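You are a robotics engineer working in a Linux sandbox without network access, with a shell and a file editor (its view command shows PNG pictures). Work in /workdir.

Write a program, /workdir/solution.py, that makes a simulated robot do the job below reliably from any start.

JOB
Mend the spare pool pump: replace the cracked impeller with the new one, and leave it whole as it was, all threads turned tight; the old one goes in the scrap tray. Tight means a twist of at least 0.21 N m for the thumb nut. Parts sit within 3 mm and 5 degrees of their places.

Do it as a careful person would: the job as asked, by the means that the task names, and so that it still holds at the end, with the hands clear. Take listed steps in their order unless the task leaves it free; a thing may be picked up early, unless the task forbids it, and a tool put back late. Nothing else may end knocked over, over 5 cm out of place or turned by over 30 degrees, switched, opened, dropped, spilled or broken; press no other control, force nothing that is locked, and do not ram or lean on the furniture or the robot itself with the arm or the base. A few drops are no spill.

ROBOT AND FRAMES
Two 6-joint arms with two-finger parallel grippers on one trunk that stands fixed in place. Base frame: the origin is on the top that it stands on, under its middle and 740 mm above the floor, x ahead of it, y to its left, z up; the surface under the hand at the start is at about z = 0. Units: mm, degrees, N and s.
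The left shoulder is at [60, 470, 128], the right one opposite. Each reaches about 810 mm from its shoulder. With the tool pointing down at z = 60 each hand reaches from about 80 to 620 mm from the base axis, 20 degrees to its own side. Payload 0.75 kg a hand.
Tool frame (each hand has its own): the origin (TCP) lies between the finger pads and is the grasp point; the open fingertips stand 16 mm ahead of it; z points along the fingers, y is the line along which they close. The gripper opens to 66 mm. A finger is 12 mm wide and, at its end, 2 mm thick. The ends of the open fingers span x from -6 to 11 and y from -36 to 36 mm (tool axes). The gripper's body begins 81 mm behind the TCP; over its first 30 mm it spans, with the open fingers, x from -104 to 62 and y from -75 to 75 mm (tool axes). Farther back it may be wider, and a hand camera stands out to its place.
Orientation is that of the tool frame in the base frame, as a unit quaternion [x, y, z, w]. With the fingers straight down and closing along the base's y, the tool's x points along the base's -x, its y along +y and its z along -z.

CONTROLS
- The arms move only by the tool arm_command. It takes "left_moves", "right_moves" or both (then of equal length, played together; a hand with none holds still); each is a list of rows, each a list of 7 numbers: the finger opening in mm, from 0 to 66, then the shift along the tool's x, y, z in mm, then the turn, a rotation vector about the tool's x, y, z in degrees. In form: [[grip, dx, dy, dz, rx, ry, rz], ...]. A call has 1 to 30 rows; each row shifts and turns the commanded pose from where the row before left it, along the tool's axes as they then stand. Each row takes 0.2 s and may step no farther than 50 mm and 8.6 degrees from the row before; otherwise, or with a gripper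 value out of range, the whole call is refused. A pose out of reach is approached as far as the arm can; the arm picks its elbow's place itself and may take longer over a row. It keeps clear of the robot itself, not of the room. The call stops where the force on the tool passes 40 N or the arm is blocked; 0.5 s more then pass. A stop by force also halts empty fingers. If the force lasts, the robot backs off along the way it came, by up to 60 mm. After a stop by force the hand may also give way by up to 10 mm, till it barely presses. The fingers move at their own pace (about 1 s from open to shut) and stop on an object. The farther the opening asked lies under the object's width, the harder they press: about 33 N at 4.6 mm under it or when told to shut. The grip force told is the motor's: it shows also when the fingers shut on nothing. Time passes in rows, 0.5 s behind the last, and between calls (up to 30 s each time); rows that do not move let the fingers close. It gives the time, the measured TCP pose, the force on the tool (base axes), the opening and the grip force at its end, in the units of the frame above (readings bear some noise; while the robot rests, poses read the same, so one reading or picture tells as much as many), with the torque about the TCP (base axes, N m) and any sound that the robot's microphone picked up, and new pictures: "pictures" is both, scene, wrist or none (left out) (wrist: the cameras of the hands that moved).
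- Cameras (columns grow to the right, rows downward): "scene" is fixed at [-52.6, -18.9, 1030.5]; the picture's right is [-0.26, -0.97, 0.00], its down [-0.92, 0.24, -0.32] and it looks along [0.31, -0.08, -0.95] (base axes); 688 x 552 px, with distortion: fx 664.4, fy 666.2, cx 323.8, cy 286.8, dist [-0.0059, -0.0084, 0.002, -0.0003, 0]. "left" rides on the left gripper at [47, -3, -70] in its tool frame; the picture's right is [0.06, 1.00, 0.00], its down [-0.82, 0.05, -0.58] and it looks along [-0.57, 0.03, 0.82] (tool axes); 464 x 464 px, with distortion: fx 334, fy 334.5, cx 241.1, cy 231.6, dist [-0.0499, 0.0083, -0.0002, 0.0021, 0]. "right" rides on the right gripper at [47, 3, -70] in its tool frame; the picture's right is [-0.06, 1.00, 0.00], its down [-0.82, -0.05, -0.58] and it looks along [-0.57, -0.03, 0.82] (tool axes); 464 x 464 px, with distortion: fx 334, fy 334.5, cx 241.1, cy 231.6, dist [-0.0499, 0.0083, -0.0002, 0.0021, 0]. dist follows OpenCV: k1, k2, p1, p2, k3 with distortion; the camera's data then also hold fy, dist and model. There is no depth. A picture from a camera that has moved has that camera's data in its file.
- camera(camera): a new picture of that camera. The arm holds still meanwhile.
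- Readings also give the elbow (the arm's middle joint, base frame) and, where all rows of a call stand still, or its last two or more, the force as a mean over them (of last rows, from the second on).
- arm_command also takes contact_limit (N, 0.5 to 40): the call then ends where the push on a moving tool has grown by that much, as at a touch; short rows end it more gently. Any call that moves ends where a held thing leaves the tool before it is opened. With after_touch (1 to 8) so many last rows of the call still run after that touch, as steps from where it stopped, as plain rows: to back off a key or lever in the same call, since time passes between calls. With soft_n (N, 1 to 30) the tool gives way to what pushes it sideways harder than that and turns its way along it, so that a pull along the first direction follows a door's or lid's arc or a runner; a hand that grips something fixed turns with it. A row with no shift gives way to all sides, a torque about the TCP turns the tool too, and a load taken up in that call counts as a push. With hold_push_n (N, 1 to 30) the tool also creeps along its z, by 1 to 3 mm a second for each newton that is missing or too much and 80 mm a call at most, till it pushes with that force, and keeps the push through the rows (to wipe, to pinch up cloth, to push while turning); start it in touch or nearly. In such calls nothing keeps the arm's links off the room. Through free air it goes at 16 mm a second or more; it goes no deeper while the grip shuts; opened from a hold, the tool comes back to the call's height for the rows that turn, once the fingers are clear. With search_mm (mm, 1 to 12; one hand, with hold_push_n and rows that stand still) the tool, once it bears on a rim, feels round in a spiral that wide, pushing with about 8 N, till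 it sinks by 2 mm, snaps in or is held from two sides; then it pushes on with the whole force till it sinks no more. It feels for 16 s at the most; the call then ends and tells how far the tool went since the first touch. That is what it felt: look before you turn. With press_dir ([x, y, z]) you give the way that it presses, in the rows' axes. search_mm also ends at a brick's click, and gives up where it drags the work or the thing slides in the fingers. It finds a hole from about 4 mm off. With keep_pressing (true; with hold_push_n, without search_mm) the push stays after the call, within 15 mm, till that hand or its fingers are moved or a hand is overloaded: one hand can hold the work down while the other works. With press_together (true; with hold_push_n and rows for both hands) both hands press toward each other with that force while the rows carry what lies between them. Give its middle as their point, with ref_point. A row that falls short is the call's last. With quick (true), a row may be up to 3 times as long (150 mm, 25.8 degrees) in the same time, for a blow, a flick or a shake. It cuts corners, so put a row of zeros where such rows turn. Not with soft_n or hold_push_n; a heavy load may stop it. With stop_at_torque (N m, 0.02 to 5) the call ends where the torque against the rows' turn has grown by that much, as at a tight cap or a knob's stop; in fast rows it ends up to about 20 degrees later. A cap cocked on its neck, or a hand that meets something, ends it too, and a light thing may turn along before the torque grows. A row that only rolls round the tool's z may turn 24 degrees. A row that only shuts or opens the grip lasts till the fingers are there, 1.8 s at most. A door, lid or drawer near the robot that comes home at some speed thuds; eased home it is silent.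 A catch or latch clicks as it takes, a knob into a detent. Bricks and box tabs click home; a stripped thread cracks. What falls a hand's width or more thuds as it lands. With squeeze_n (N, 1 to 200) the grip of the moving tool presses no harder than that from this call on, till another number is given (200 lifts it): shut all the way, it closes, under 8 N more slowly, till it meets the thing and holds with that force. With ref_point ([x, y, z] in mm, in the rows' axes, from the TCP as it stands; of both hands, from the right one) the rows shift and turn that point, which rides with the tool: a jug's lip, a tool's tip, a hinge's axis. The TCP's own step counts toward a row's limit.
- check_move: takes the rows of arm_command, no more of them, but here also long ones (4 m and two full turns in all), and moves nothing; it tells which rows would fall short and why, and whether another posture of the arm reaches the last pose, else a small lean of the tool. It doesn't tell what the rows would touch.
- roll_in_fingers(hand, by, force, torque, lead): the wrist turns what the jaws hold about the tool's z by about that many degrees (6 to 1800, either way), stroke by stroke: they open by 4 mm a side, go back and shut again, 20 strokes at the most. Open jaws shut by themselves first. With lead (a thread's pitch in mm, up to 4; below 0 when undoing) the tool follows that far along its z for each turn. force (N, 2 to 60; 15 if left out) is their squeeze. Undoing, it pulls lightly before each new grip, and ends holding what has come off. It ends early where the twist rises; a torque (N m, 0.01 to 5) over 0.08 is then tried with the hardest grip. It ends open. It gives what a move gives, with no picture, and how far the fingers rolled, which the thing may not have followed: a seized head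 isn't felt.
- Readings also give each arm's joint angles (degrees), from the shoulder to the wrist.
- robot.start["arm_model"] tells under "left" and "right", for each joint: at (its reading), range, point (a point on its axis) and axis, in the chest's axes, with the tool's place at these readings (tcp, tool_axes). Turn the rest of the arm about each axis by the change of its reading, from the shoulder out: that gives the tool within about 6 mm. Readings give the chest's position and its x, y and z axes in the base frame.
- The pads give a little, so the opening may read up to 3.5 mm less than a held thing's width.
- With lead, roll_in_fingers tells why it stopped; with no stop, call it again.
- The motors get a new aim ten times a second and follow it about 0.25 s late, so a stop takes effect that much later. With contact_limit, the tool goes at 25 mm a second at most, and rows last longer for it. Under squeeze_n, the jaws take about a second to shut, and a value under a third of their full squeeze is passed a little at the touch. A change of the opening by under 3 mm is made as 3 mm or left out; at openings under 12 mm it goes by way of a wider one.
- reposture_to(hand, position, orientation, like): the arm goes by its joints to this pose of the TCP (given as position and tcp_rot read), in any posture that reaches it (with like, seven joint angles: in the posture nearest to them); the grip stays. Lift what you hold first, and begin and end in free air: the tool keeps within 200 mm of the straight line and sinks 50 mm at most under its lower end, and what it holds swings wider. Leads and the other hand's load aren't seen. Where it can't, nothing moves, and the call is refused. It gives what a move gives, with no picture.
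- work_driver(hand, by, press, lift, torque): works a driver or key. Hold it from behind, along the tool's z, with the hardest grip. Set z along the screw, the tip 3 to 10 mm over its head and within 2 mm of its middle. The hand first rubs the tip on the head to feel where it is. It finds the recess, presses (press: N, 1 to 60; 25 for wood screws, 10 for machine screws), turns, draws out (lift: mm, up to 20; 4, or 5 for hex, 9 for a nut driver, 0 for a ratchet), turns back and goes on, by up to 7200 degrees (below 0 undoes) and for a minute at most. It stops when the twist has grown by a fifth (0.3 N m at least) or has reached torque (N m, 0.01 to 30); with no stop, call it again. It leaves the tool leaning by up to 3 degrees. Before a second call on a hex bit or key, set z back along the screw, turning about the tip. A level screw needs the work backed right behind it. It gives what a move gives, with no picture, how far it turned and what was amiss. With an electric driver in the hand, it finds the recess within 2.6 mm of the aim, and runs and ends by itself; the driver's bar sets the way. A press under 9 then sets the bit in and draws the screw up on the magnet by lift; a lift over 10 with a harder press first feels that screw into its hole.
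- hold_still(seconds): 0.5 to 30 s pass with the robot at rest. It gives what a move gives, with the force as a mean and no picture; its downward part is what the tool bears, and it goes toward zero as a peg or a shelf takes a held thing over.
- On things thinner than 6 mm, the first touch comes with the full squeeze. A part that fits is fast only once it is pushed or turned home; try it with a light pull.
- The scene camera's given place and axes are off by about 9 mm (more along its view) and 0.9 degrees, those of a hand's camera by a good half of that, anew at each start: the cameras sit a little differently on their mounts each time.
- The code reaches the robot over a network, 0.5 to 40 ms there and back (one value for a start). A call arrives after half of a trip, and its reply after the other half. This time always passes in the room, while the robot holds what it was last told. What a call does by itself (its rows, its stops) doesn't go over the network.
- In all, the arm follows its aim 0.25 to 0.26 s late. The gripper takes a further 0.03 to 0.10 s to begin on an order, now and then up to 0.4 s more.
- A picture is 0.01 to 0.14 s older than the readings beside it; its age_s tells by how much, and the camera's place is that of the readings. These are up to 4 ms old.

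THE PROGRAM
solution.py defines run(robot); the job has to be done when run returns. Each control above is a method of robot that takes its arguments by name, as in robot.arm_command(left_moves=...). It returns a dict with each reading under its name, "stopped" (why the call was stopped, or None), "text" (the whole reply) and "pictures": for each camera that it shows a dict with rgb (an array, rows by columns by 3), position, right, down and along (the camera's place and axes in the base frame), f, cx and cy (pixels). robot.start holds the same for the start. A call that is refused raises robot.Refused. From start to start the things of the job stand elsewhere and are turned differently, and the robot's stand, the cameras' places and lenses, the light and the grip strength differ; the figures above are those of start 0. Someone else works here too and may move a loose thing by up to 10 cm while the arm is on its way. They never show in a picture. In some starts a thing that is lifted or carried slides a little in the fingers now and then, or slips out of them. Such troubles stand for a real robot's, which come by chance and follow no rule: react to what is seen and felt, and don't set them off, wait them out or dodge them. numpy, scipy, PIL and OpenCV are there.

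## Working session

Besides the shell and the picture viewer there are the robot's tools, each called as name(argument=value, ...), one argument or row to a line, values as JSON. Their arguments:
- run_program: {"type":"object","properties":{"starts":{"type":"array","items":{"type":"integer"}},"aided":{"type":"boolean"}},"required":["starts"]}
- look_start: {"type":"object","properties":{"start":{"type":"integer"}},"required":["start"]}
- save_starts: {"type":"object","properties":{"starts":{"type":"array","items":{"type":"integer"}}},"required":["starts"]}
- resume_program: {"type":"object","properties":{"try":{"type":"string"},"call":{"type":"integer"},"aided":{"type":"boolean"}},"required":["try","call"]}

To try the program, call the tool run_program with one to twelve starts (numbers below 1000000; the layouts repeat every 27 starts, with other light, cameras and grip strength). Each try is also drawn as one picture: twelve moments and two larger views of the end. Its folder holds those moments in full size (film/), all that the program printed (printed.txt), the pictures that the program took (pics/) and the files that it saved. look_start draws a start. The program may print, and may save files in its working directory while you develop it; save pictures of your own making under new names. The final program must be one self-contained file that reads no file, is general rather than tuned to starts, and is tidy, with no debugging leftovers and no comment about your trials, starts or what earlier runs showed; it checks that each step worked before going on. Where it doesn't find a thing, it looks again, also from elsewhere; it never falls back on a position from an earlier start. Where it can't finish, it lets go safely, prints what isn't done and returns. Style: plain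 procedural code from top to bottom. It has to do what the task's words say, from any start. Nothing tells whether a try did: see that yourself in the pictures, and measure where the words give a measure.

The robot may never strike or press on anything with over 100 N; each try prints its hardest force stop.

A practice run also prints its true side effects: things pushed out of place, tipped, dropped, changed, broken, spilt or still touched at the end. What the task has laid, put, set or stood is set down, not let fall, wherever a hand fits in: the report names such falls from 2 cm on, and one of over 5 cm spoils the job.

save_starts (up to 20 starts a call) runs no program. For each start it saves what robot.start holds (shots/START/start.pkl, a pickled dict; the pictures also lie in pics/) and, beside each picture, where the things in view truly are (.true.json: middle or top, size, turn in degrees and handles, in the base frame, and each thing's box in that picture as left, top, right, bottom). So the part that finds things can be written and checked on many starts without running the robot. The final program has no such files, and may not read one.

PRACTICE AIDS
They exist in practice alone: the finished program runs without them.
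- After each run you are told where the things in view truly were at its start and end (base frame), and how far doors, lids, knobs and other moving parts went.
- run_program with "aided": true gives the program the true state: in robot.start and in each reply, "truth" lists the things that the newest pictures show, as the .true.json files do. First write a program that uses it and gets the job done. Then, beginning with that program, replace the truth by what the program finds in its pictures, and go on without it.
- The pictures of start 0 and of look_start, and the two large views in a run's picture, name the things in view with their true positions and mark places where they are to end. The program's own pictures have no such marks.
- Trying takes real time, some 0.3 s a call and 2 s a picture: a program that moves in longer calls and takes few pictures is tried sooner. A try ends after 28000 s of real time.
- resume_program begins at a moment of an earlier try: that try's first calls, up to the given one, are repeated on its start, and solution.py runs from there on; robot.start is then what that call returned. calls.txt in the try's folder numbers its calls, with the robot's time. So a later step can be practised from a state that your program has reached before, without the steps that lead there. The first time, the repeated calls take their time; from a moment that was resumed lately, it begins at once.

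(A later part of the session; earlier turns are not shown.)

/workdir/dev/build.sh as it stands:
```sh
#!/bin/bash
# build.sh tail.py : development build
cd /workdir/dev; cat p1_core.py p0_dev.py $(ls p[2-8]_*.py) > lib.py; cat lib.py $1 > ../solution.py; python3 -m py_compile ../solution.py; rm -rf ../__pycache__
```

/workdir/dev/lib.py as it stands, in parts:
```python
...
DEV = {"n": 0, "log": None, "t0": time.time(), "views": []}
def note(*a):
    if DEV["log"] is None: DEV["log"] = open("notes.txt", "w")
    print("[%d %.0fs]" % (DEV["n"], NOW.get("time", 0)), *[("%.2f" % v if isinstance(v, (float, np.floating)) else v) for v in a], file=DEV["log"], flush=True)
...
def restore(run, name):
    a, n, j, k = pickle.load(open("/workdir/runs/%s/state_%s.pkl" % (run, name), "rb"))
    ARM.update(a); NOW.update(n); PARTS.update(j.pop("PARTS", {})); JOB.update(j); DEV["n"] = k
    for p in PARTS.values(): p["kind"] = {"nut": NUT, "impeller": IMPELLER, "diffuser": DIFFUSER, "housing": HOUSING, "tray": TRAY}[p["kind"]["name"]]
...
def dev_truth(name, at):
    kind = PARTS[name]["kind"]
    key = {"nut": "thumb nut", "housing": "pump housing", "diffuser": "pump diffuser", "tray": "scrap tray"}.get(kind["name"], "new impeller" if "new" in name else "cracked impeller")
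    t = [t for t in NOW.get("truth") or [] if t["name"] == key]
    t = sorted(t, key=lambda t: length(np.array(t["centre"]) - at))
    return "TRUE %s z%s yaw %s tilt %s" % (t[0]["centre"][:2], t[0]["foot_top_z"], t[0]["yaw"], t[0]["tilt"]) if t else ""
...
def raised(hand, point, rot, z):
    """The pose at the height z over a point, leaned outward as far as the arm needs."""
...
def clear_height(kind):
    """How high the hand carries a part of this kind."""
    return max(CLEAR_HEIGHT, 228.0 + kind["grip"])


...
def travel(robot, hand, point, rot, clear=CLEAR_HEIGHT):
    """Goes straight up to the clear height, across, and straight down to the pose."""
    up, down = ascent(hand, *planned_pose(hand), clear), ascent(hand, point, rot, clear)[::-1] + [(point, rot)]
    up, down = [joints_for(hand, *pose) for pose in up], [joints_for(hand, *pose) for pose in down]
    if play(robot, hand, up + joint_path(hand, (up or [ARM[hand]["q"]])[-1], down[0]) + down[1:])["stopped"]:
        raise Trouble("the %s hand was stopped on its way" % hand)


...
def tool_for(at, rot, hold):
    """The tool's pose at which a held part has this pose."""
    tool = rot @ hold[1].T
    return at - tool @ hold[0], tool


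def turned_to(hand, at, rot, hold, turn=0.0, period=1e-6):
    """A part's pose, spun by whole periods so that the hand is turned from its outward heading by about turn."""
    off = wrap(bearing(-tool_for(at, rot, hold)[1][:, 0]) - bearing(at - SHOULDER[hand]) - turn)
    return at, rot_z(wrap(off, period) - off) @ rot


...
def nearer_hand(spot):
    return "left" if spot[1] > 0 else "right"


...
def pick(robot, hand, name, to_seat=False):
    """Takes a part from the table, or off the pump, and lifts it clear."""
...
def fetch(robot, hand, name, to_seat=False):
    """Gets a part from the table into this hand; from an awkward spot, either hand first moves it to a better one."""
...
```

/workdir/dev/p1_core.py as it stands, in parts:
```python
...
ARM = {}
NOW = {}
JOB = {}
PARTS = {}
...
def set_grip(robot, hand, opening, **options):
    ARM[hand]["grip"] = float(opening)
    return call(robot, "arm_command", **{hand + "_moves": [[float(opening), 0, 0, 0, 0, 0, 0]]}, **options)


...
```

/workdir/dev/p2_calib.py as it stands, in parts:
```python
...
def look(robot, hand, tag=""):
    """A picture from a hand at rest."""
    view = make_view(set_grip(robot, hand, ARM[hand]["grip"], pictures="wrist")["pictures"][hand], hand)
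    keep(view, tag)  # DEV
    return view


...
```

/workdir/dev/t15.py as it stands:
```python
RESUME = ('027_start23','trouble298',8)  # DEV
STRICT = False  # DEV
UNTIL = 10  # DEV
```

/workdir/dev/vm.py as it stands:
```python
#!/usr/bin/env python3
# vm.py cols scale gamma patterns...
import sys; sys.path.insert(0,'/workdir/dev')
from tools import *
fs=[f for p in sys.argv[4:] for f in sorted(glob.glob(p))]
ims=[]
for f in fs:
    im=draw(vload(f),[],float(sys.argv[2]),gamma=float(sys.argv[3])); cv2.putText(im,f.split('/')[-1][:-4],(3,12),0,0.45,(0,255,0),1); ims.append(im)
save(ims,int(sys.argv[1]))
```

```bash
cd /workdir/dev; grep -v "lower\|settle" ../runs/049_start23/notes.txt | cut -c1-250; python3 vm.py 4 0.7 0.6 '../runs/049*/views/*_around*' '../runs/049*/views/*_held*' '../runs/049*/views/*_parked*'
```

```text
[298 703s] CHECKPOINT s8
[318 747s] askew? housing 0.27 [390.33  84.64 134.7 ] 48.89 [38.84 45.52 -3.37] TRUE [401.0, 99.0] z[92.0, 255.0] yaw -43.0 tilt 49
[318 747s] UNHOOK left 0.00 tilt 0.00 lean 48.89 [  26.27   33.68   60.88   49.2    97.02 -101.62]
[325 793s] closed housing 47.20 [ 0.17  0.01 -1.11] 32.80
[327 800s] hold housing q 0.87 [4.56 0.1  8.71] d [ 0.94 -0.35  1.71] [ 0.38 -0.1  -0.  ] at [393.89  81.92 263.59] 41.36 TRUE [403.0, 98.0] z[218.0, 387.0] yaw -43.0 tilt 49
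[327 800s] parking housing 0.97 [440. 230.   0.]
[329 806s] hold housing q 0.86 [ 4.82 -0.02  8.55] d [ 0.47  0.03 -0.16] [-0.12  0.17 -0.  ] at [436.95 229.06  36.79] 142.80 TRUE [447.0, 216.0] z[37.0, 125.0] yaw 52.0 tilt 1
[349 824s] sight housing score 0.55 q 0.84 [437.73 231.62  -0.94] 142.71 [ 0.4  -0.22] moved [-0.85  0.6  -0.64] TRUE [448.0, 218.0] z[0.0, 86.0] yaw 52.0 tilt 0
[349 824s] CHECKPOINT s9
[349 824s] PICK left diffuser 0.83
[351 829s] sight diffuser score 0.58 q 0.92 [351.45  37.79 137.79] 0.57 [ 0.13 -0.03] moved [-0.59 -0.73 -0.21] TRUE [348.0, 34.0] z[138.0, 184.0] yaw -90.0 tilt 0
[355 833s] around diffuser q 0.89 [-0.24  0.21  0.19] [-0.04  0.01  0.  ]
[358 836s] closed diffuser 38.90 [-0.   0.  -0.1] 32.70
[359 838s] lifted 38.90 [-0.45  0.89 -0.27] [-9.3, 12.6, -7.7]
[360 839s] hold diffuser q 0.87 [ 3.83 -0.07  7.11] d [ 0.54 -0.14  0.09] [0.11 0.3  0.05] at [350.88  39.05 167.71] 0.63 TRUE [347.0, 36.0] z[168.0, 214.0] yaw -90.0 tilt 0
[360 839s] parking diffuser 1.28 [310. 340.   0.]
[362 844s] hold diffuser q 0.87 [3.67 0.06 7.76] d [-0.23  0.08  0.66] [ 0.07 -0.1   0.16] at [308.64 341.78  37.06] 29.26 TRUE [309.0, 338.0] z[37.0, 84.0] yaw -61.0 tilt 0
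[379 861s] sight diffuser score 0.50 q 0.81 [307.96 339.12  -0.05] 29.12 [0.38 0.02] moved [ 0.19  0.07 -1.48] TRUE [308.0, 335.0] z[0.0, 46.0] yaw -61.0 tilt 0
[379 861s] CHECKPOINT s10
```

View /workdir/pics/m.png

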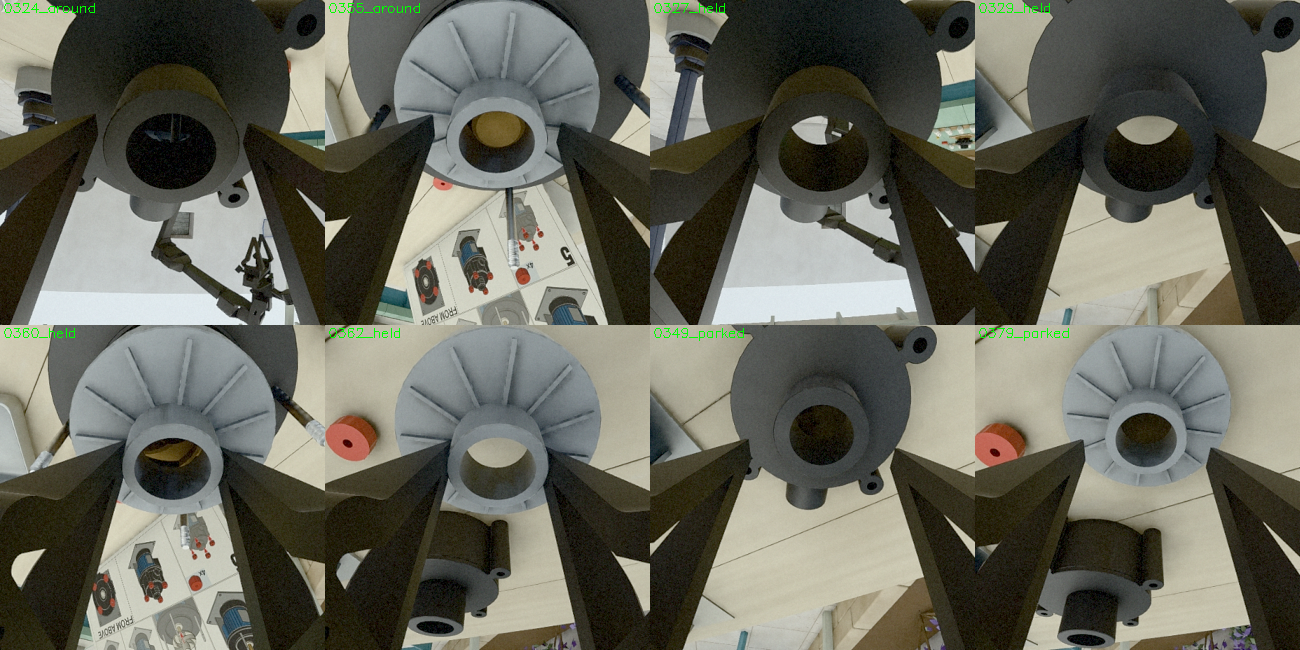

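```bash
cd /workdir/dev; cat > res.sh <<'E'
#!/bin/bash
# res.sh folder state step until
cd /workdir/dev; printf "RESUME = ('$1','$2',$3)  # DEV\nSTRICT = False  # DEV\nUNTIL = $4  # DEV\n" > /tmp/tres.py; ./build.sh /tmp/tres.py
E
chmod +x res.sh; printf "RESUME = None  # DEV\nSTRICT = False  # DEV\nUNTIL = 99  # DEV\n" > t15.py; ./res.sh 030_start14 dropped 8 9
```

```text
(no output)
```

resume_program(
  try="030_start14",
  call=252,
  aided=true,
)

```text
start 14: the program ran to its end; ended at 729 s after 74 calls; force stops 0; side effects: none; picture: runs/050_start14/film.png
truly, at the start (base frame, mm): new impeller middle [134.0, -35.0, 16.0], turned 39.0 degrees; pump diffuser middle [277.0, 106.0, 161.0], turned -90.0 degrees; pump housing middle [264.0, 106.0, 181.0], turned -90.0 degrees; thumb nut middle [232.0, 152.0, 202.0], turned -90.0 degrees; thumb nut middle [323.0, 152.0, 202.0], turned -90.0 degrees; thumb nut middle [232.0, 61.0, 202.0], turned -90.0 degrees; thumb nut middle [323.0, 61.0, 202.0], turned -90.0 degrees; cracked impeller middle [277.0, 106.0, 158.0], turned -90.0 degrees; spare scrap top [257.0, -244.0, 4.0], turned -90.0 degrees; scrap tray middle [257.0, -244.0, 15.0], turned -90.0 degrees; leaflet middle [474.0, -154.0, 133.0], turned -102.0 degrees
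truly, at the end (base frame, mm): new impeller middle [134.0, -35.0, 16.0], turned 39.0 degrees; pump diffuser middle [277.0, 107.0, 161.0], turned -90.0 degrees; pump housing middle [114.0, 215.0, 43.0], turned 16.0 degrees; thumb nut middle [431.0, 218.0, 10.0], turned -62.0 degrees; thumb nut middle [392.0, 277.0, 10.0], turned -137.0 degrees; thumb nut middle [252.0, 296.0, 10.0], turned -84.0 degrees; thumb nut middle [319.0, 300.0, 10.0], turned -111.0 degrees; cracked impeller middle [277.0, 106.0, 158.0], turned -90.0 degrees; spare scrap top [257.0, -244.0, 4.0], turned -90.0 degrees; scrap tray middle [257.0, -244.0, 15.0], turned -90.0 degrees; leaflet middle [474.0, -154.0, 133.0], turned -102.0 degrees
Mishap: the housing has slipped out.
```

```bash
cd /workdir/dev; grep -v "lower\|settle" ../runs/050_start14/notes.txt | cut -c1-250; ./res.sh 031_start14 dropped 8 99
```

```text
[252 520s] CHECKPOINT s8
[270 562s] askew? housing 0.47 [256.08 118.42 160.3 ] 25.25 [-22.31   9.03  22.26] TRUE [224.0, 118.0] z[125.0, 262.0] yaw -92.0 tilt 25
[270 562s] UNHOOK left 16.29 tilt 0.00 lean 25.25 [  77.55   -1.37   95.45  -23.11   79.11 -106.98]
[276 609s] closed housing 47.30 [ 0.2   0.29 -0.38] 32.60
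[277 612s] STOPPED arm_command stopped in row 9 (left hand): the held thing left the tool; the commanded pose is now the measured one
[278 612s] TROUBLE take_off housing the housing has slipped out
[278 612s] CHECKPOINT trouble278
[298 653s] askew? housing 0.46 [255.25 118.79 161.27] 26.50 [-23.14   9.41  23.24] TRUE [223.0, 120.0] z[124.0, 265.0] yaw -94.0 tilt 26
[298 653s] UNHOOK left 15.66 tilt 0.00 lean 26.50 [  77.93   -3.68   98.45  -23.85   76.19 -108.02]
[305 700s] closed housing 47.30 [ 0.01 -0.49 -1.92] 33.10
[307 705s] hold housing q 0.81 [ 4.03 -0.28  5.54] d [ 0.07 -0.68 -1.47] [ 0.33 -0.39  0.  ] at [254.42 120.83 251.88] -2.74 TRUE [223.0, 121.0] z[216.0, 354.0] yaw -94.0 tilt 25
[307 705s] parking housing 0.99 [110. 230.   0.]
[309 712s] hold housing q 0.89 [ 4.22 -0.72  5.28] d [-0.84 -0.6  -0.27] [ 0.13 -0.86  0.  ] at [109.63 229.23  37.62] 106.60 TRUE [113.0, 214.0] z[37.0, 125.0] yaw 16.0 tilt 1
[326 729s] sight housing score 0.53 q 0.84 [110.85 230.46  -0.  ] 106.19 [-0.31 -0.29] moved [ 0.82 -0.02 -1.11] TRUE [114.0, 215.0] z[0.0, 86.0] yaw 16.0 tilt 0
[326 729s] CHECKPOINT s9
```

resume_program(
  try="031_start14",
  call=251,
  aided=true,
)

```text
start 14: the program ran to its end; ended at 1513 s after 666 calls; force stops 0; side effects: none; picture: runs/051_start14/film.png
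truly, at the start (base frame, mm): new impeller middle [134.0, -35.0, 16.0], turned 39.0 degrees; pump diffuser middle [277.0, 106.0, 161.0], turned -90.0 degrees; pump housing middle [264.0, 106.0, 181.0], turned -90.0 degrees; thumb nut middle [232.0, 152.0, 202.0], turned -90.0 degrees; thumb nut middle [323.0, 152.0, 202.0], turned -90.0 degrees; thumb nut middle [232.0, 61.0, 202.0], turned -90.0 degrees; thumb nut middle [323.0, 61.0, 202.0], turned -90.0 degrees; cracked impeller middle [277.0, 106.0, 158.0], turned -90.0 degrees; spare scrap top [257.0, -244.0, 4.0], turned -90.0 degrees; scrap tray middle [257.0, -244.0, 15.0], turned -90.0 degrees; leaflet middle [474.0, -154.0, 133.0], turned -102.0 degrees
truly, at the end (base frame, mm): pump diffuser middle [277.0, 106.0, 161.0], turned -88.0 degrees; pump housing middle [264.0, 106.0, 181.0], turned -90.0 degrees; thumb nut middle [232.0, 152.0, 202.0], turned 35.0 degrees; thumb nut middle [323.0, 152.0, 202.0], turned -24.0 degrees; thumb nut middle [232.0, 61.0, 202.0], turned -6.0 degrees; thumb nut middle [323.0, 61.0, 202.0], turned -3.0 degrees; cracked impeller middle [256.0, -246.0, 20.0], turned 54.0 degrees; spare scrap top [257.0, -244.0, 4.0], turned -90.0 degrees; scrap tray middle [257.0, -244.0, 15.0], turned -90.0 degrees; leaflet middle [474.0, -154.0, 133.0], turned -102.0 degrees
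Mishap: the diffuser has been turned.
The first nut is tight, at about 0.42 N m.
The third nut is tight, at about 0.42 N m.
The second nut is tight, at about 0.38 N m.
The fourth nut is tight, at about 0.42 N m.
The pump is mended.
```

```bash
cd /workdir/dev; grep -A8 "askew" ../runs/051_start14/notes.txt | grep -v "lower\|settle" | cut -c1-250; ./res.sh 038_start15 dropped 8 9
```

```text
[269 561s] askew? housing 0.26 [241.87 151.24 140.37] 58.18 [-36.35  41.94   2.14] TRUE [209.0, 178.0] z[58.0, 247.0] yaw -126.0 tilt 58
[269 561s] UNHOOK left 1.00 tilt -10.00 lean 48.18 [  75.82  -34.48  143.32  -37.91   32.49 -129.12]
[277 611s] closed housing 47.30 [ 0.85  0.18 -0.79] 32.90
[279 618s] hold housing q 0.90 [3.34 0.07 6.24] d [ 0.34 -0.03 -0.85] [ 0.09  0.42 -0.02] at [243.95 152.55 276.04] -8.50 TRUE [210.0, 179.0] z[194.0, 383.0] yaw -125.0 tilt 57
[279 618s] parking housing 0.99 [110. 230.   0.]
```

resume_program(
  try="038_start15",
  call=298,
  aided=true,
)

```text
start 15: the program ran to its end; ended at 808 s after 44 calls; force stops 0; side effects: none; picture: runs/052_start15/film.png
truly, at the start (base frame, mm): new impeller middle [196.0, -232.0, 16.0], turned 142.0 degrees; pump diffuser middle [348.0, -35.0, 161.0], turned -90.0 degrees; pump housing middle [334.0, -35.0, 181.0], turned -90.0 degrees; thumb nut middle [303.0, 10.0, 202.0], turned -90.0 degrees; thumb nut middle [394.0, 10.0, 202.0], turned -90.0 degrees; thumb nut middle [303.0, -81.0, 202.0], turned -90.0 degrees; thumb nut middle [394.0, -81.0, 202.0], turned -90.0 degrees; cracked impeller middle [348.0, -35.0, 158.0], turned -90.0 degrees; spare scrap top [328.0, -385.0, 4.0], turned -90.0 degrees; scrap tray middle [328.0, -385.0, 15.0], turned -90.0 degrees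; leaflet middle [578.0, -341.0, 133.0], turned -98.0 degrees
truly, at the end (base frame, mm): new impeller middle [196.0, -232.0, 16.0], turned 142.0 degrees; pump diffuser middle [348.0, -35.0, 161.0], turned -92.0 degrees; pump housing middle [153.0, 62.0, 43.0], turned -143.0 degrees; thumb nut middle [390.0, 150.0, 10.0], turned -92.0 degrees; thumb nut middle [323.0, 158.0, 10.0], turned -99.0 degrees; thumb nut middle [357.0, -233.0, 10.0], turned -142.0 degrees; thumb nut middle [179.0, -141.0, 10.0], turned -85.0 degrees; cracked impeller middle [348.0, -35.0, 158.0], turned -90.0 degrees; spare scrap top [328.0, -385.0, 4.0], turned -90.0 degrees; scrap tray middle [328.0, -385.0, 15.0], turned -90.0 degrees; leaflet middle [578.0, -341.0, 133.0], turned -98.0 degrees
```

```bash
cd /workdir/dev; grep -A3 "askew" ../runs/052_start15/notes.txt | grep -v "lower\|settle" | cut -c1-250
for r in 027_start15 028_start9 028_start17 028_start3; do echo $r $(grep -E "CHECKPOINT s(8|9|10|12|13|14)$" ../runs/$r/notes.txt | tr '\n' ' '); done
cat > t18.py <<'E'
STRICT = False
plain_run = run
def dev_resume(robot):
    folder, step, name, offset = DROP
    restore(folder, "s%d" % step); NOW.update(robot.start)
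    hand = nearer_hand(JOB["pump"]); part = PARTS[name]; kind = part["kind"]
    if name == "new impeller": part["seat"] = PARTS["old impeller"]["seat"]
    fetch(robot, hand, name, True) if step > 11 else pick(robot, hand, name)
    at, rot = turned_to(hand, *part["seat"], part["hold"], period=kind["fits"])
    point, tool = tool_for(at + np.r_[offset, 0], rot, part["hold"])
    travel(robot, hand, *raised(hand, point, tool, clear_height(kind)), clear_height(kind))
    set_grip(robot, hand, 66)
    ARM[hand]["grip"] = 0
    look(robot, hand, "dropped")
    note("DROPPED", dev_truth(name, at))
    return step
E
cat > drop.sh <<'E'
#!/bin/bash
# drop.sh folder step name dx dy until
cd /workdir/dev; (cat t18.py; echo "DROP = ('$1',$2,'$3',($4,$5))"; echo "UNTIL = $6") > /tmp/t18x.py; ./build.sh /tmp/t18x.py
E
sed -i 's/    ARM\[hand\]\["grip"\] = 0$/    del ARM[hand]["held"]; part.update(at=at_height(held_pose(hand, name)[0], 0), where="lost", fell=True)/' t18.py
./drop.sh 028_start9 8 housing 60 5 9; grep -m1 "fit left" ../runs/028_start9/notes.txt | cut -c1-50; grep -m1 "sight housing" ../runs/028_start9/notes.txt
```

```text
[316 741s] askew? housing 0.31 [309.24   8.92 136.75] 52.20 [-39.75  42.04  -1.6 ] TRUE [275.0, 33.0] z[60.0, 247.0] yaw -119.0 tilt 52
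[316 741s] UNHOOK left 0.00 tilt 0.00 lean 52.20 [ 71.89  -2.47 116.26 -50.43  25.89  65.59]
027_start15 [285 678s] CHECKPOINT s8 [316 719s] CHECKPOINT s9 [344 754s] CHECKPOINT s10 [406 842s] CHECKPOINT s12 [451 909s] CHECKPOINT s13 [522 984s] CHECKPOINT s14
028_start9 [316 805s] CHECKPOINT s8 [346 850s] CHECKPOINT s9 [376 886s] CHECKPOINT s10 [444 984s] CHECKPOINT s12 [476 1029s] CHECKPOINT s13 [506 1067s] CHECKPOINT s14
028_start17 [260 586s] CHECKPOINT s8 [289 627s] CHECKPOINT s9 [320 663s] CHECKPOINT s10 [391 767s] CHECKPOINT s12 [422 810s] CHECKPOINT s13 [450 845s] CHECKPOINT s14
028_start3 [259 588s] CHECKPOINT s8 [288 629s] CHECKPOINT s9 [319 666s] CHECKPOINT s10 [389 770s] CHECKPOINT s12 [418 813s] CHECKPOINT s13 [466 868s] CHECKPOINT s14
[4 12s] fit left 4 off [-0.01 -0.2  -0.24  3.22 -0
[319 814s] sight housing score 0.51 q 0.71 [348.94  28.01 137.79] -0.74 [ 0.16 -0.3 ] moved [-0.08  0.39 -0.21] TRUE [334.0, 35.0] z[138.0, 224.0] yaw -90.0 tilt 0
```

resume_program(
  try="028_start9",
  call=316,
  aided=true,
)

```text
start 9: the program ran to its end; ended at 1018 s after 64 calls; force stops 0; side effects: none; picture: runs/053_start9/film.png
truly, at the start (base frame, mm): new impeller middle [146.0, -81.0, 16.0], turned 54.0 degrees; pump housing middle [334.0, 35.0, 181.0], turned -90.0 degrees; thumb nut middle [303.0, 81.0, 202.0], turned -90.0 degrees; thumb nut middle [394.0, 81.0, 202.0], turned -90.0 degrees; thumb nut middle [303.0, -10.0, 202.0], turned -90.0 degrees; thumb nut middle [394.0, -10.0, 202.0], turned -90.0 degrees; spare scrap top [328.0, -315.0, 4.0], turned -90.0 degrees; scrap tray middle [328.0, -315.0, 15.0], turned -90.0 degrees; leaflet middle [540.0, -297.0, 133.0], turned -75.0 degrees
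truly, at the end (base frame, mm): new impeller middle [146.0, -81.0, 16.0], turned 54.0 degrees; pump diffuser middle [348.0, 35.0, 161.0], turned -90.0 degrees; pump housing middle [184.0, 184.0, 43.0], turned -72.0 degrees; thumb nut middle [417.0, 228.0, 10.0], turned -166.0 degrees; thumb nut middle [347.0, 236.0, 10.0], turned -53.0 degrees; thumb nut middle [212.0, -186.0, 10.0], turned -71.0 degrees; thumb nut middle [243.0, -127.0, 10.0], turned -105.0 degrees; spare scrap top [328.0, -315.0, 4.0], turned -90.0 degrees; scrap tray middle [328.0, -315.0, 15.0], turned -90.0 degrees; leaflet middle [540.0, -297.0, 133.0], turned -75.0 degrees
Mishap: the left hand was stopped on its way.
```

```bash
cd /workdir/dev; cat > nt.sh <<'E'
#!/bin/bash
grep -v "lower\|settle\|  down\|  tight\|regrip\|idle" $(ls -d /workdir/runs/* | tail -1)/notes.txt | grep -A${1:-14} DROPPED | cut -c1-230
E
chmod +x nt.sh; ./nt.sh;  ./drop.sh 028_start9 8 housing 8 4 9
```

```text
[329 832s] DROPPED TRUE [402.0, 109.0] z[85.0, 245.0] yaw -116.0 tilt 49
[329 832s] CHECKPOINT s8
[347 873s] askew? housing 0.27 [392.39  69.47 133.82] 49.11 [43.69 41.27 -4.07] TRUE [402.0, 109.0] z[85.0, 245.0] yaw -116.0 tilt 49
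[347 873s] UNHOOK left 0.00 tilt 0.00 lean 49.11 [  28.12   41.6    47.97   45.06  105.5  -102.78]
[353 918s] closed housing 46.00 [-0.34 -0.11 -1.  ] 32.70
[355 925s] hold housing q 0.68 [ 0.48 -0.31  5.54] d [-2.47 -0.78 -1.47] [0.39 0.46 0.  ] at [402.75  60.13 264.66] -37.16 TRUE [408.0, 106.0] z[213.0, 365.0] yaw -133.0 tilt 50
[355 925s] parking housing 1.20 [200. 180.   0.]
[356 931s] STOPPED arm_command stopped in row 20 (left hand): the held thing left the tool; the commanded pose is now the measured one
[356 931s] TROUBLE take_off housing the left hand was stopped on its way
[356 931s] CHECKPOINT trouble356
[376 975s] askew? housing -0.25 [358.49  24.53  99.55] 6.73 [  9.79  -3.67 -38.34] TRUE [184.0, 184.0] z[0.0, 86.0] yaw -72.0 tilt 0
[380 1018s] sight housing score 0.74 q 0.79 [200.4  182.15  -0.96] -73.04 [-0. -0.] moved [ 2.91  2.51 -0.96] TRUE [184.0, 184.0] z[0.0, 86.0] yaw -72.0 tilt 0
[380 1018s] pipe [0.72 0.24 0.85 0.75]
[380 1018s] CHECKPOINT s9
```

```bash
cd /workdir/dev; python3 vm.py 4 0.8 0.55 '../runs/053*/views/*_dropped*' '../runs/053*/views/033[37]_round*' '../runs/053*/views/035*_around*' '../runs/053*/views/035*_held*' '../runs/053*/views/*_down*'; grep -A12 UNHOOK ../runs/053*/notes.txt | cut -c1-200; grep -i "slid\|hold " ../runs/028_start9/notes.txt | cut -c1-200
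```

```text
[347 873s] UNHOOK left 0.00 tilt 0.00 lean 49.11 [  28.12   41.6    47.97   45.06  105.5  -102.78]
[349 913s] settle 0 [0.28 0.88 4.4 ] [-0.31 -0.84 -0.04] [ 0.01  0.35 -0.08  0.12  0.2   0.04]
[350 914s] settle 1 [-0.4   1.32 -1.1 ] [0.22 0.08 0.13] [ 0.04  0.52 -0.46  0.21  0.3   0.15]
[351 916s] settle 0 [ 0.31 -0.19 -0.19] [ 0.32 -0.05 -0.18] [-0.02  0.28  0.03  0.38  0.03 -0.06]
[353 918s] closed housing 46.00 [-0.34 -0.11 -1.  ] 32.70
[355 925s] hold housing q 0.68 [ 0.48 -0.31  5.54] d [-2.47 -0.78 -1.47] [0.39 0.46 0.  ] at [402.75  60.13 264.66] -37.16 TRUE [408.0, 106.0] z[213.0, 365.0] yaw -133.0 tilt 50
[355 925s] parking housing 1.20 [200. 180.   0.]
[356 931s] STOPPED arm_command stopped in row 20 (left hand): the held thing left the tool; the commanded pose is now the measured one
[356 931s] TROUBLE take_off housing the left hand was stopped on its way
[356 931s] CHECKPOINT trouble356
[376 975s] askew? housing -0.25 [358.49  24.53  99.55] 6.73 [  9.79  -3.67 -38.34] TRUE [184.0, 184.0] z[0.0, 86.0] yaw -72.0 tilt 0
[380 1018s] sight housing score 0.74 q 0.79 [200.4  182.15  -0.96] -73.04 [-0. -0.] moved [ 2.91  2.51 -0.96] TRUE [184.0, 184.0] z[0.0, 86.0] yaw -72.0 tilt 0
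[380 1018s] pipe [0.72 0.24 0.85 0.75]
[96 215s] hold first nut q 0.85 [0.1  0.1  8.09] d [0.4  0.07 1.09] [ 0.12  1.16 -0.  ] at [420.85 221.33  39.1 ] 23.52 TRUE [418.0, 229.0] z[38.0, 57.0] yaw -164.0 tilt 1
[160 402s] hold second nut q 0.85 [ 4.21 -0.    9.4 ] d [1.   0.06 2.38] [-0.21  1.11  0.01] at [349.61 232.02  37.33] 10.37 TRUE [347.0, 238.0] z[35.0, 55.0] yaw -53.0 tilt 1
[238 604s] hold third nut q 0.92 [ 1.56 -0.07  8.84] d [-1.84 -0.02  1.8 ] [-0.19  0.41  0.09] at [ 238.05 -127.8    38.9 ] 33.97 TRUE [239.0, -123.0] z[38.0, 57.0] yaw -103.0 tilt 0
[298 788s] hold fourth nut q 0.90 [ 2.1   0.56 10.75] d [-1.35  0.56  3.74] [-0.03  0.18  0.01] at [ 208.77 -187.6    37.69] -0.09 TRUE [210.0, -183.0] z[37.0, 56.0] yaw -71.0 tilt 0
[327 829s] hold housing q 0.93 [ 3.2  -0.04  7.53] d [-1.39  0.04  0.91] [-0.06 -0.96  0.02] at [348.52  28.21 206.04] -0.84 TRUE [333.0, 36.0] z[205.0, 293.0] yaw -90.0 tilt 1
[329 833s] hold housing q 0.90 [ 3.07 -0.12  7.53] d [ 0.07  0.05 -0.06] [-0.1   0.18  0.04] at [199.2  181.49  37.79] -8.60 TRUE [182.0, 187.0] z[37.0, 124.0] yaw -98.0 tilt 0
[357 865s] hold diffuser q 0.82 [4.09 0.27 8.12] d [1.03 0.45 1.08] [-0.28  0.64 -0.13] at [347.68  29.18 165.61] -1.10 TRUE [347.0, 36.0] z[165.0, 212.0] yaw -90.0 tilt 0
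[359 870s] hold diffuser q 0.81 [ 4.12 -0.35  8.61] d [-0.03 -0.69  0.49] [ 0.56 -0.06  4.61] at [308.46 319.62  38.26] 20.41 TRUE [304.0, 325.0] z[37.0, 84.0] yaw -69.0 tilt 0
[388 904s] hold old impeller q 0.77 [4.5  0.02 7.13] d [0.37 0.   0.18] [ 0.06 -1.53  0.06] at [349.46  27.87 165.37] -1.45 TRUE [348.0, 35.0] z[164.0, 197.0] yaw -90.0 tilt 1
[390 908s] hold old impeller q 0.79 [4.24 0.16 7.67] d [-0.18  0.06  0.53] [ 0.15  0.18 -0.44] at [161.09  19.31  40.77] 3.96 TRUE [161.0, 23.0] z[41.0, 73.0] yaw -85.0 tilt 0
[423 954s] hold old impeller q 0.86 [ 3.41 -0.27  6.95] d [-0.07 -0.38 -0.05] [0.26 0.05 0.15] at [159.55  16.55   8.39] 3.51 TRUE [160.0, 21.0] z[7.0, 39.0] yaw -86.0 tilt 1
[425 961s] hold old impeller q 0.82 [3.39 0.29 6.8 ] d [-0.04  0.53 -0.15] [ 0.09 -0.06  3.73] at [ 325.88 -322.68   43.27] -50.20 TRUE [327.0, -316.0] z[43.0, 75.0] yaw -140.0 tilt 0
[456 1007s] hold new impeller q 0.81 [ 3.57 -0.4   6.72] d [ 0.13 -0.47 -0.29] [ 0.15  0.15 -0.22] at [144.79 -82.11   6.66] 22.94 TRUE [146.0, -79.0] z[7.0, 39.0] yaw 54.0 tilt 1
[458 1012s] hold new impeller q 0.82 [ 4.12 -0.3   6.63] d [ 0.52  0.12 -0.09] [-0.02 -0.09  0.28] at [350.23  29.76 172.07] 58.92 TRUE [350.0, 37.0] z[171.0, 203.0] yaw 90.0 tilt 1
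[486 1044s] hold diffuser q 0.82 [3.95 0.07 7.24] d [0.71 0.15 0.22] [-0.11  0.37 -0.04] at [307.34 321.22  12.81] 24.46 TRUE [302.0, 327.0] z[12.0, 58.0] yaw -65.0 tilt 0
[488 1049s] hold diffuser q 0.84 [ 3.76 -0.18  7.1 ] d [-0.19 -0.25 -0.15] [-0.01 -0.    0.03] at [348.83  28.69 178.96] -0.76 TRUE [348.0, 36.0] z[178.0, 226.0] yaw -90.0 tilt 1
[516 1081s] hold housing q 0.92 [ 1.41 -0.13  5.45] d [-2.33  0.09 -1.46] [-0.17 -0.21  0.06] at [197.48 184.31  13.41] -9.23 TRUE [181.0, 190.0] z[13.0, 99.0] yaw -99.0 tilt 0
[518 1086s] hold housing q 0.91 [ 1.43 -0.03  5.68] d [0.22 0.01 0.16] [ 0.07  0.18 -0.03] at [346.21  31.1  220.4 ] -0.54 TRUE [332.0, 39.0] z[219.0, 307.0] yaw -90.0 tilt 1
[568 1140s] hold first nut q 0.86 [-1.11 -0.04  7.03] d [-0.92 -0.05  0.03] [0.03 0.76 0.  ] at [419.46 222.57  10.8 ] 24.17 TRUE [416.0, 230.0] z[10.0, 29.0] yaw -166.0 tilt 1
[570 1147s] hold first nut q 0.89 [-1.17  0.12  6.97] d [-0.02  0.19 -0.06] [-0.11  0.14  0.  ] at [305.04  74.47 214.59] 150.35 TRUE [303.0, 81.0] z[214.0, 234.0] yaw -40.0 tilt 1
[655 1276s] hold third nut q 0.89 [1.8  0.78 5.7 ] d [-1.65  0.77 -1.32] [ 0.04  0.2  -0.02] at [ 242.48 -131.76   14.8 ] 32.97 TRUE [244.0, -127.0] z[14.0, 34.0] yaw -105.0 tilt 0
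[657 1280s] hold third nut q 0.91 [2.13 0.13 5.54] d [ 0.33 -0.58 -0.16] [-0.26  0.02  0.11] at [393.5  -18.84 216.63] 73.51 TRUE [394.0, -11.0] z[216.0, 236.0] yaw -65.0 tilt 2
[690 1312s] hold third nut q 0.95 [1.84 0.16 5.69] d [-0.36 -0.05  0.18] [ 0.26 -0.31 -0.12] at [392.8  -16.91 205.58] 73.03 TRUE [393.0, -9.0] z[205.0, 225.0] yaw -65.0 tilt 1
[859 1572s] hold second nut q 0.85 [ 3.05 -0.2   5.99] d [-0.24 -0.2  -1.02] [ 0.02  0.8  -0.  ] at [350.17 230.33  13.06] 10.64 TRUE [347.0, 236.0] z[12.0, 32.0] yaw -53.0 tilt 0
[861 1578s] hold second nut q 0.86 [3.24 0.05 5.39] d [ 0.39  0.27 -0.62] [-0.06  0.74  0.  ] at [394.56  75.94 213.71] 79.71 TRUE [393.0, 84.0] z[212.0, 232.0] yaw 16.0 tilt 1
[991 1816s] hold fourth nut q 0.90 [2.08 0.63 5.9 ] d [-1.25  0.65 -1.13] [-0.07  0.63  0.02] at [ 209.43 -189.     15.54] 0.04 TRUE [211.0, -185.0] z[15.0, 34.0] yaw -72.0 tilt 0
[993 1822s] hold fourth nut q 0.93 [ 2.45 -0.38  6.09] d [ 0.38 -1.06  0.18] [ 0.16  0.08 -0.04] at [303.74 -17.38 217.51] 75.82 TRUE [303.0, -10.0] z[216.0, 237.0] yaw 4.0 tilt 2
```

View /workdir/pics/m.png

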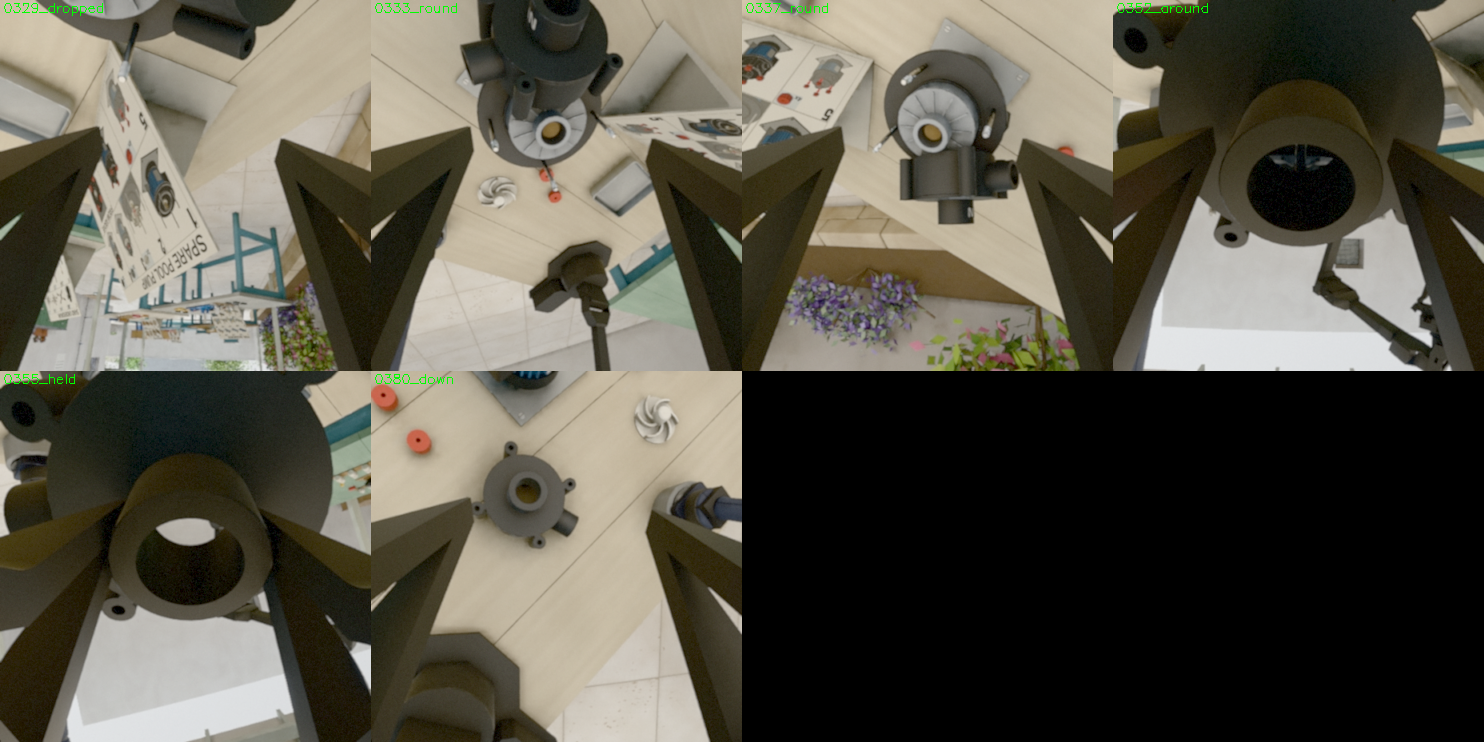

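resume_program(
  try="028_start9",
  call=316,
  aided=true,
)

```text
start 9: the program ran to its end; ended at 946 s after 58 calls; force stops 0; side effects: none; picture: runs/054_start9/film.png
truly, at the start (base frame, mm): new impeller middle [146.0, -81.0, 16.0], turned 54.0 degrees; pump housing middle [334.0, 35.0, 181.0], turned -90.0 degrees; thumb nut middle [303.0, 81.0, 202.0], turned -90.0 degrees; thumb nut middle [394.0, 81.0, 202.0], turned -90.0 degrees; thumb nut middle [303.0, -10.0, 202.0], turned -90.0 degrees; thumb nut middle [394.0, -10.0, 202.0], turned -90.0 degrees; spare scrap top [328.0, -315.0, 4.0], turned -90.0 degrees; scrap tray middle [328.0, -315.0, 15.0], turned -90.0 degrees; leaflet middle [540.0, -297.0, 133.0], turned -75.0 degrees
truly, at the end (base frame, mm): new impeller middle [146.0, -81.0, 16.0], turned 54.0 degrees; pump diffuser middle [348.0, 36.0, 161.0], turned -91.0 degrees; pump housing middle [198.0, 179.0, 43.0], turned 120.0 degrees; thumb nut middle [417.0, 228.0, 10.0], turned -166.0 degrees; thumb nut middle [347.0, 236.0, 10.0], turned -53.0 degrees; thumb nut middle [212.0, -186.0, 10.0], turned -71.0 degrees; thumb nut middle [243.0, -127.0, 10.0], turned -105.0 degrees; spare scrap top [328.0, -315.0, 4.0], turned -90.0 degrees; scrap tray middle [328.0, -315.0, 15.0], turned -90.0 degrees; leaflet middle [540.0, -297.0, 133.0], turned -75.0 degrees
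```

```bash
cd /workdir/dev; ./nt.sh;  ./drop.sh 028_start9 8 housing 35 -3 9
```

```text
[329 832s] DROPPED TRUE [351.0, 65.0] z[145.0, 261.0] yaw -86.0 tilt 11
[329 832s] CHECKPOINT s8
[347 873s] askew? housing 0.50 [362.48  50.22 158.83] 11.47 [13.77 21.86 20.82] TRUE [351.0, 65.0] z[145.0, 261.0] yaw -86.0 tilt 11
[347 873s] UNHOOK left 13.39 tilt 10.00 lean 21.47 [ 44.39  26.03  55.49  17.65  93.73 109.05]
[352 916s] closed housing 47.50 [-0.4  -0.19  0.32] 33.10
[354 920s] hold housing q 0.60 [3.78 0.32 7.34] d [0.26 0.96 0.34] [-0.53 -0.02 -0.09] at [366.48  46.03 241.43] 2.06 TRUE [354.0, 63.0] z[226.0, 342.0] yaw -86.0 tilt 13
[354 920s] parking housing 1.20 [190. 170.   0.]
[357 929s] hold housing q 0.71 [ 3.46 -0.17  7.39] d [-0.52 -0.53  0.01] [ 0.03 -0.17  0.  ] at [187.75 168.57  38.62] -151.36 TRUE [197.0, 180.0] z[38.0, 125.0] yaw 120.0 tilt 0
[374 946s] sight housing score 0.60 q 0.76 [188.95 168.8   -0.58] -150.74 [-0.06 -0.26] moved [-0.11  0.12 -0.55] TRUE [198.0, 179.0] z[0.0, 86.0] yaw 120.0 tilt 0
[374 946s] CHECKPOINT s9
```

resume_program(
  try="028_start9",
  call=316,
  aided=true,
)

```text
start 9: the program ran to its end; ended at 1290 s after 133 calls; force stops 0; side effects: none; picture: runs/055_start9/film.png
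truly, at the start (base frame, mm): new impeller middle [146.0, -81.0, 16.0], turned 54.0 degrees; pump housing middle [334.0, 35.0, 181.0], turned -90.0 degrees; thumb nut middle [303.0, 81.0, 202.0], turned -90.0 degrees; thumb nut middle [394.0, 81.0, 202.0], turned -90.0 degrees; thumb nut middle [303.0, -10.0, 202.0], turned -90.0 degrees; thumb nut middle [394.0, -10.0, 202.0], turned -90.0 degrees; spare scrap top [328.0, -315.0, 4.0], turned -90.0 degrees; scrap tray middle [328.0, -315.0, 15.0], turned -90.0 degrees; leaflet middle [540.0, -297.0, 133.0], turned -75.0 degrees
truly, at the end (base frame, mm): new impeller middle [146.0, -81.0, 16.0], turned 54.0 degrees; pump diffuser middle [348.0, 35.0, 161.0], turned -90.0 degrees; pump housing middle [393.0, 35.0, 204.0], turned -90.0 degrees; thumb nut middle [347.0, 236.0, 10.0], turned -53.0 degrees; thumb nut middle [212.0, -186.0, 10.0], turned -71.0 degrees; thumb nut middle [243.0, -127.0, 10.0], turned -105.0 degrees; spare scrap top [328.0, -315.0, 4.0], turned -90.0 degrees; scrap tray middle [328.0, -315.0, 15.0], turned -90.0 degrees; leaflet middle [540.0, -297.0, 133.0], turned -75.0 degrees
Mishap: no hand can get at the housing.
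Mishap: no hand can get at the housing.
Mishap: no hand can get at the housing.
Mishap: no hand can get at the housing.
Mishap: no hand can get at the housing.
Mishap: no hand can get at the housing.
Given up, as there were too many mishaps. Not done: take off the housing; take off the diffuser; take off the old impeller; put the old impeller in the scrap tray; fit the new impeller; fit the diffuser; fit the housing; screw the first nut on tight; screw the third nut on tight; screw the second nut on tight; screw the fourth nut on tight.
```

```bash
cd /workdir/dev; ./nt.sh;  ./drop.sh 028_start17 9 diffuser 18 -14 10
```

```text
[330 832s] DROPPED TRUE [393.0, 35.0] z[132.0, 275.0] yaw -90.0 tilt 30
[330 832s] CHECKPOINT s8
[348 874s] askew? housing 0.40 [384.92  26.92 158.82] 30.28 [36.37 -1.37 20.9 ] TRUE [393.0, 35.0] z[132.0, 275.0] yaw -90.0 tilt 30
[348 874s] TROUBLE take_off housing no hand can get at the housing
[348 874s] CHECKPOINT trouble348
[368 952s] askew? housing 0.40 [384.64  26.78 159.16] 30.56 [36.09 -1.5  21.23] TRUE [393.0, 35.0] z[132.0, 275.0] yaw -90.0 tilt 30
[368 952s] TROUBLE take_off housing no hand can get at the housing
[368 952s] CHECKPOINT trouble368
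[388 1030s] askew? housing 0.40 [384.5   26.82 158.91] 30.63 [35.95 -1.46 20.99] TRUE [393.0, 35.0] z[132.0, 275.0] yaw -90.0 tilt 30
[388 1030s] TROUBLE take_off housing no hand can get at the housing
[388 1030s] CHECKPOINT trouble388
[408 1108s] askew? housing 0.40 [384.66  27.03 158.95] 30.47 [36.11 -1.25 21.03] TRUE [393.0, 35.0] z[132.0, 275.0] yaw -90.0 tilt 30
[408 1108s] TROUBLE take_off housing no hand can get at the housing
[408 1108s] CHECKPOINT trouble408
[428 1183s] askew? housing 0.40 [384.92  26.97 158.82] 30.27 [36.37 -1.31 20.89] TRUE [393.0, 35.0] z[132.0, 275.0] yaw -90.0 tilt 30
```

resume_program(
  try="028_start17",
  call=289,
  aided=true,
)

```text
start 17: the program ran to its end; ended at 745 s after 67 calls; force stops 0; side effects: none; picture: runs/056_start17/film.png
truly, at the start (base frame, mm): new impeller middle [186.0, -24.0, 16.0], turned 127.0 degrees; pump diffuser middle [348.0, 106.0, 161.0], turned -90.0 degrees; pump housing middle [334.0, 106.0, 181.0], turned -90.0 degrees; thumb nut middle [303.0, 152.0, 202.0], turned -90.0 degrees; thumb nut middle [394.0, 152.0, 202.0], turned -90.0 degrees; thumb nut middle [303.0, 61.0, 202.0], turned -90.0 degrees; thumb nut middle [394.0, 61.0, 202.0], turned -90.0 degrees; spare scrap top [328.0, -244.0, 4.0], turned -90.0 degrees; scrap tray middle [328.0, -244.0, 15.0], turned -90.0 degrees
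truly, at the end (base frame, mm): new impeller middle [186.0, -24.0, 16.0], turned 127.0 degrees; pump diffuser middle [386.0, 387.0, 23.0], turned -48.0 degrees; pump housing middle [144.0, 197.0, 43.0], turned -109.0 degrees; thumb nut middle [419.0, 288.0, 10.0], turned -141.0 degrees; thumb nut middle [277.0, 295.0, 10.0], turned -71.0 degrees; thumb nut middle [347.0, 295.0, 10.0], turned -44.0 degrees; cracked impeller middle [348.0, 106.0, 158.0], turned -90.0 degrees; spare scrap top [328.0, -244.0, 4.0], turned -90.0 degrees; scrap tray middle [328.0, -244.0, 15.0], turned -90.0 degrees; leaflet middle [582.0, -205.0, 133.0], turned -92.0 degrees
```

```bash
cd /workdir/dev; ./nt.sh;  ./drop.sh 028_start17 9 diffuser -45 30 10
```

```text
[304 646s] DROPPED TRUE [348.0, 106.0] z[138.0, 184.0] yaw -85.0 tilt 0
[304 646s] CHECKPOINT s9
[322 687s] askew? diffuser 0.43 [338.98  98.87 136.05] 0.04 [ 0.37 -0.88 -2.23] TRUE [348.0, 106.0] z[138.0, 184.0] yaw -85.0 tilt 0
[325 711s] sight diffuser score 0.57 q 0.93 [338.88  99.37 138.27] 3.99 [-0.13 -0.38] moved [ 0.27 -0.38 -0.  ] TRUE [348.0, 106.0] z[138.0, 184.0] yaw -85.0 tilt 0
[325 711s] PICK left diffuser 0.04
[327 713s] sight diffuser score 0.61 q 0.91 [338.82  99.49 138.19] 4.02 [-0.16 -0.36] moved [-0.06  0.12 -0.08] TRUE [348.0, 106.0] z[138.0, 184.0] yaw -85.0 tilt 0
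[331 718s] around diffuser q 0.93 [-0.14  0.12  0.14] [ 0.04  0.05 -0.  ]
[335 721s] closed diffuser 38.90 [ 0.5  -0.5  -0.01] 33.20
[336 723s] lifted 38.90 [-0.27  1.51 -1.65] [-7.0, 9.4, -4.9]
[337 724s] hold diffuser q 0.92 [ 3.3  -0.3  11.01] d [ 0.09 -0.06  4.01] [-0.34  0.42  0.15] at [337.91 101.52 163.58] 4.06 TRUE [348.0, 108.0] z[163.0, 210.0] yaw -85.0 tilt 0
[337 724s] parking diffuser 1.21 [380. 380.   0.]
[339 729s] hold diffuser q 0.88 [ 3.34 -0.59 11.21] d [ 0.04 -0.62  0.2 ] [ 0.47 -0.    0.13] at [379.18 380.5   39.19] 41.04 TRUE [384.0, 387.0] z[38.0, 84.0] yaw -48.0 tilt 0
[356 745s] sight diffuser score 0.57 q 0.87 [380.95 380.72   1.19] 41.24 [ 0.   -0.41] moved [ 0.48  0.46 -0.86] TRUE [386.0, 387.0] z[0.0, 46.0] yaw -48.0 tilt 0
[356 745s] CHECKPOINT s10
```

resume_program(
  try="028_start17",
  call=289,
  aided=true,
)

```text
start 17: the program ran to its end; ended at 1432 s after 344 calls; force stops 0; side effects: none; picture: runs/057_start17/film.png
truly, at the start (base frame, mm): new impeller middle [186.0, -24.0, 16.0], turned 127.0 degrees; pump diffuser middle [348.0, 106.0, 161.0], turned -90.0 degrees; pump housing middle [334.0, 106.0, 181.0], turned -90.0 degrees; thumb nut middle [303.0, 152.0, 202.0], turned -90.0 degrees; thumb nut middle [394.0, 152.0, 202.0], turned -90.0 degrees; thumb nut middle [303.0, 61.0, 202.0], turned -90.0 degrees; thumb nut middle [394.0, 61.0, 202.0], turned -90.0 degrees; spare scrap top [328.0, -244.0, 4.0], turned -90.0 degrees; scrap tray middle [328.0, -244.0, 15.0], turned -90.0 degrees
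truly, at the end (base frame, mm): new impeller middle [186.0, -24.0, 16.0], turned 127.0 degrees; pump diffuser middle [156.0, 119.0, 50.0], turned 150.0 degrees; pump housing middle [144.0, 198.0, 43.0], turned -109.0 degrees; thumb nut middle [476.0, 249.0, 10.0], turned -110.0 degrees; thumb nut middle [419.0, 288.0, 10.0], turned -141.0 degrees; thumb nut middle [277.0, 295.0, 10.0], turned -71.0 degrees; thumb nut middle [347.0, 295.0, 10.0], turned -44.0 degrees; cracked impeller middle [348.0, 106.0, 158.0], turned -90.0 degrees; spare scrap top [328.0, -244.0, 4.0], turned -90.0 degrees; scrap tray middle [328.0, -244.0, 15.0], turned -90.0 degrees; leaflet middle [582.0, -205.0, 133.0], turned -92.0 degrees
Mishap: the diffuser can't be found.
Mishap: the diffuser can't be found.
Mishap: the diffuser can't be found.
Mishap: the diffuser can't be found.
Mishap: the diffuser can't be found.
Mishap: the diffuser can't be found.
Given up, as there were too many mishaps. Not done: take off the diffuser; take off the old impeller; put the old impeller in the scrap tray; fit the new impeller; fit the diffuser; fit the housing; screw the first nut on tight; screw the third nut on tight; screw the second nut on tight; screw the fourth nut on tight.
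```

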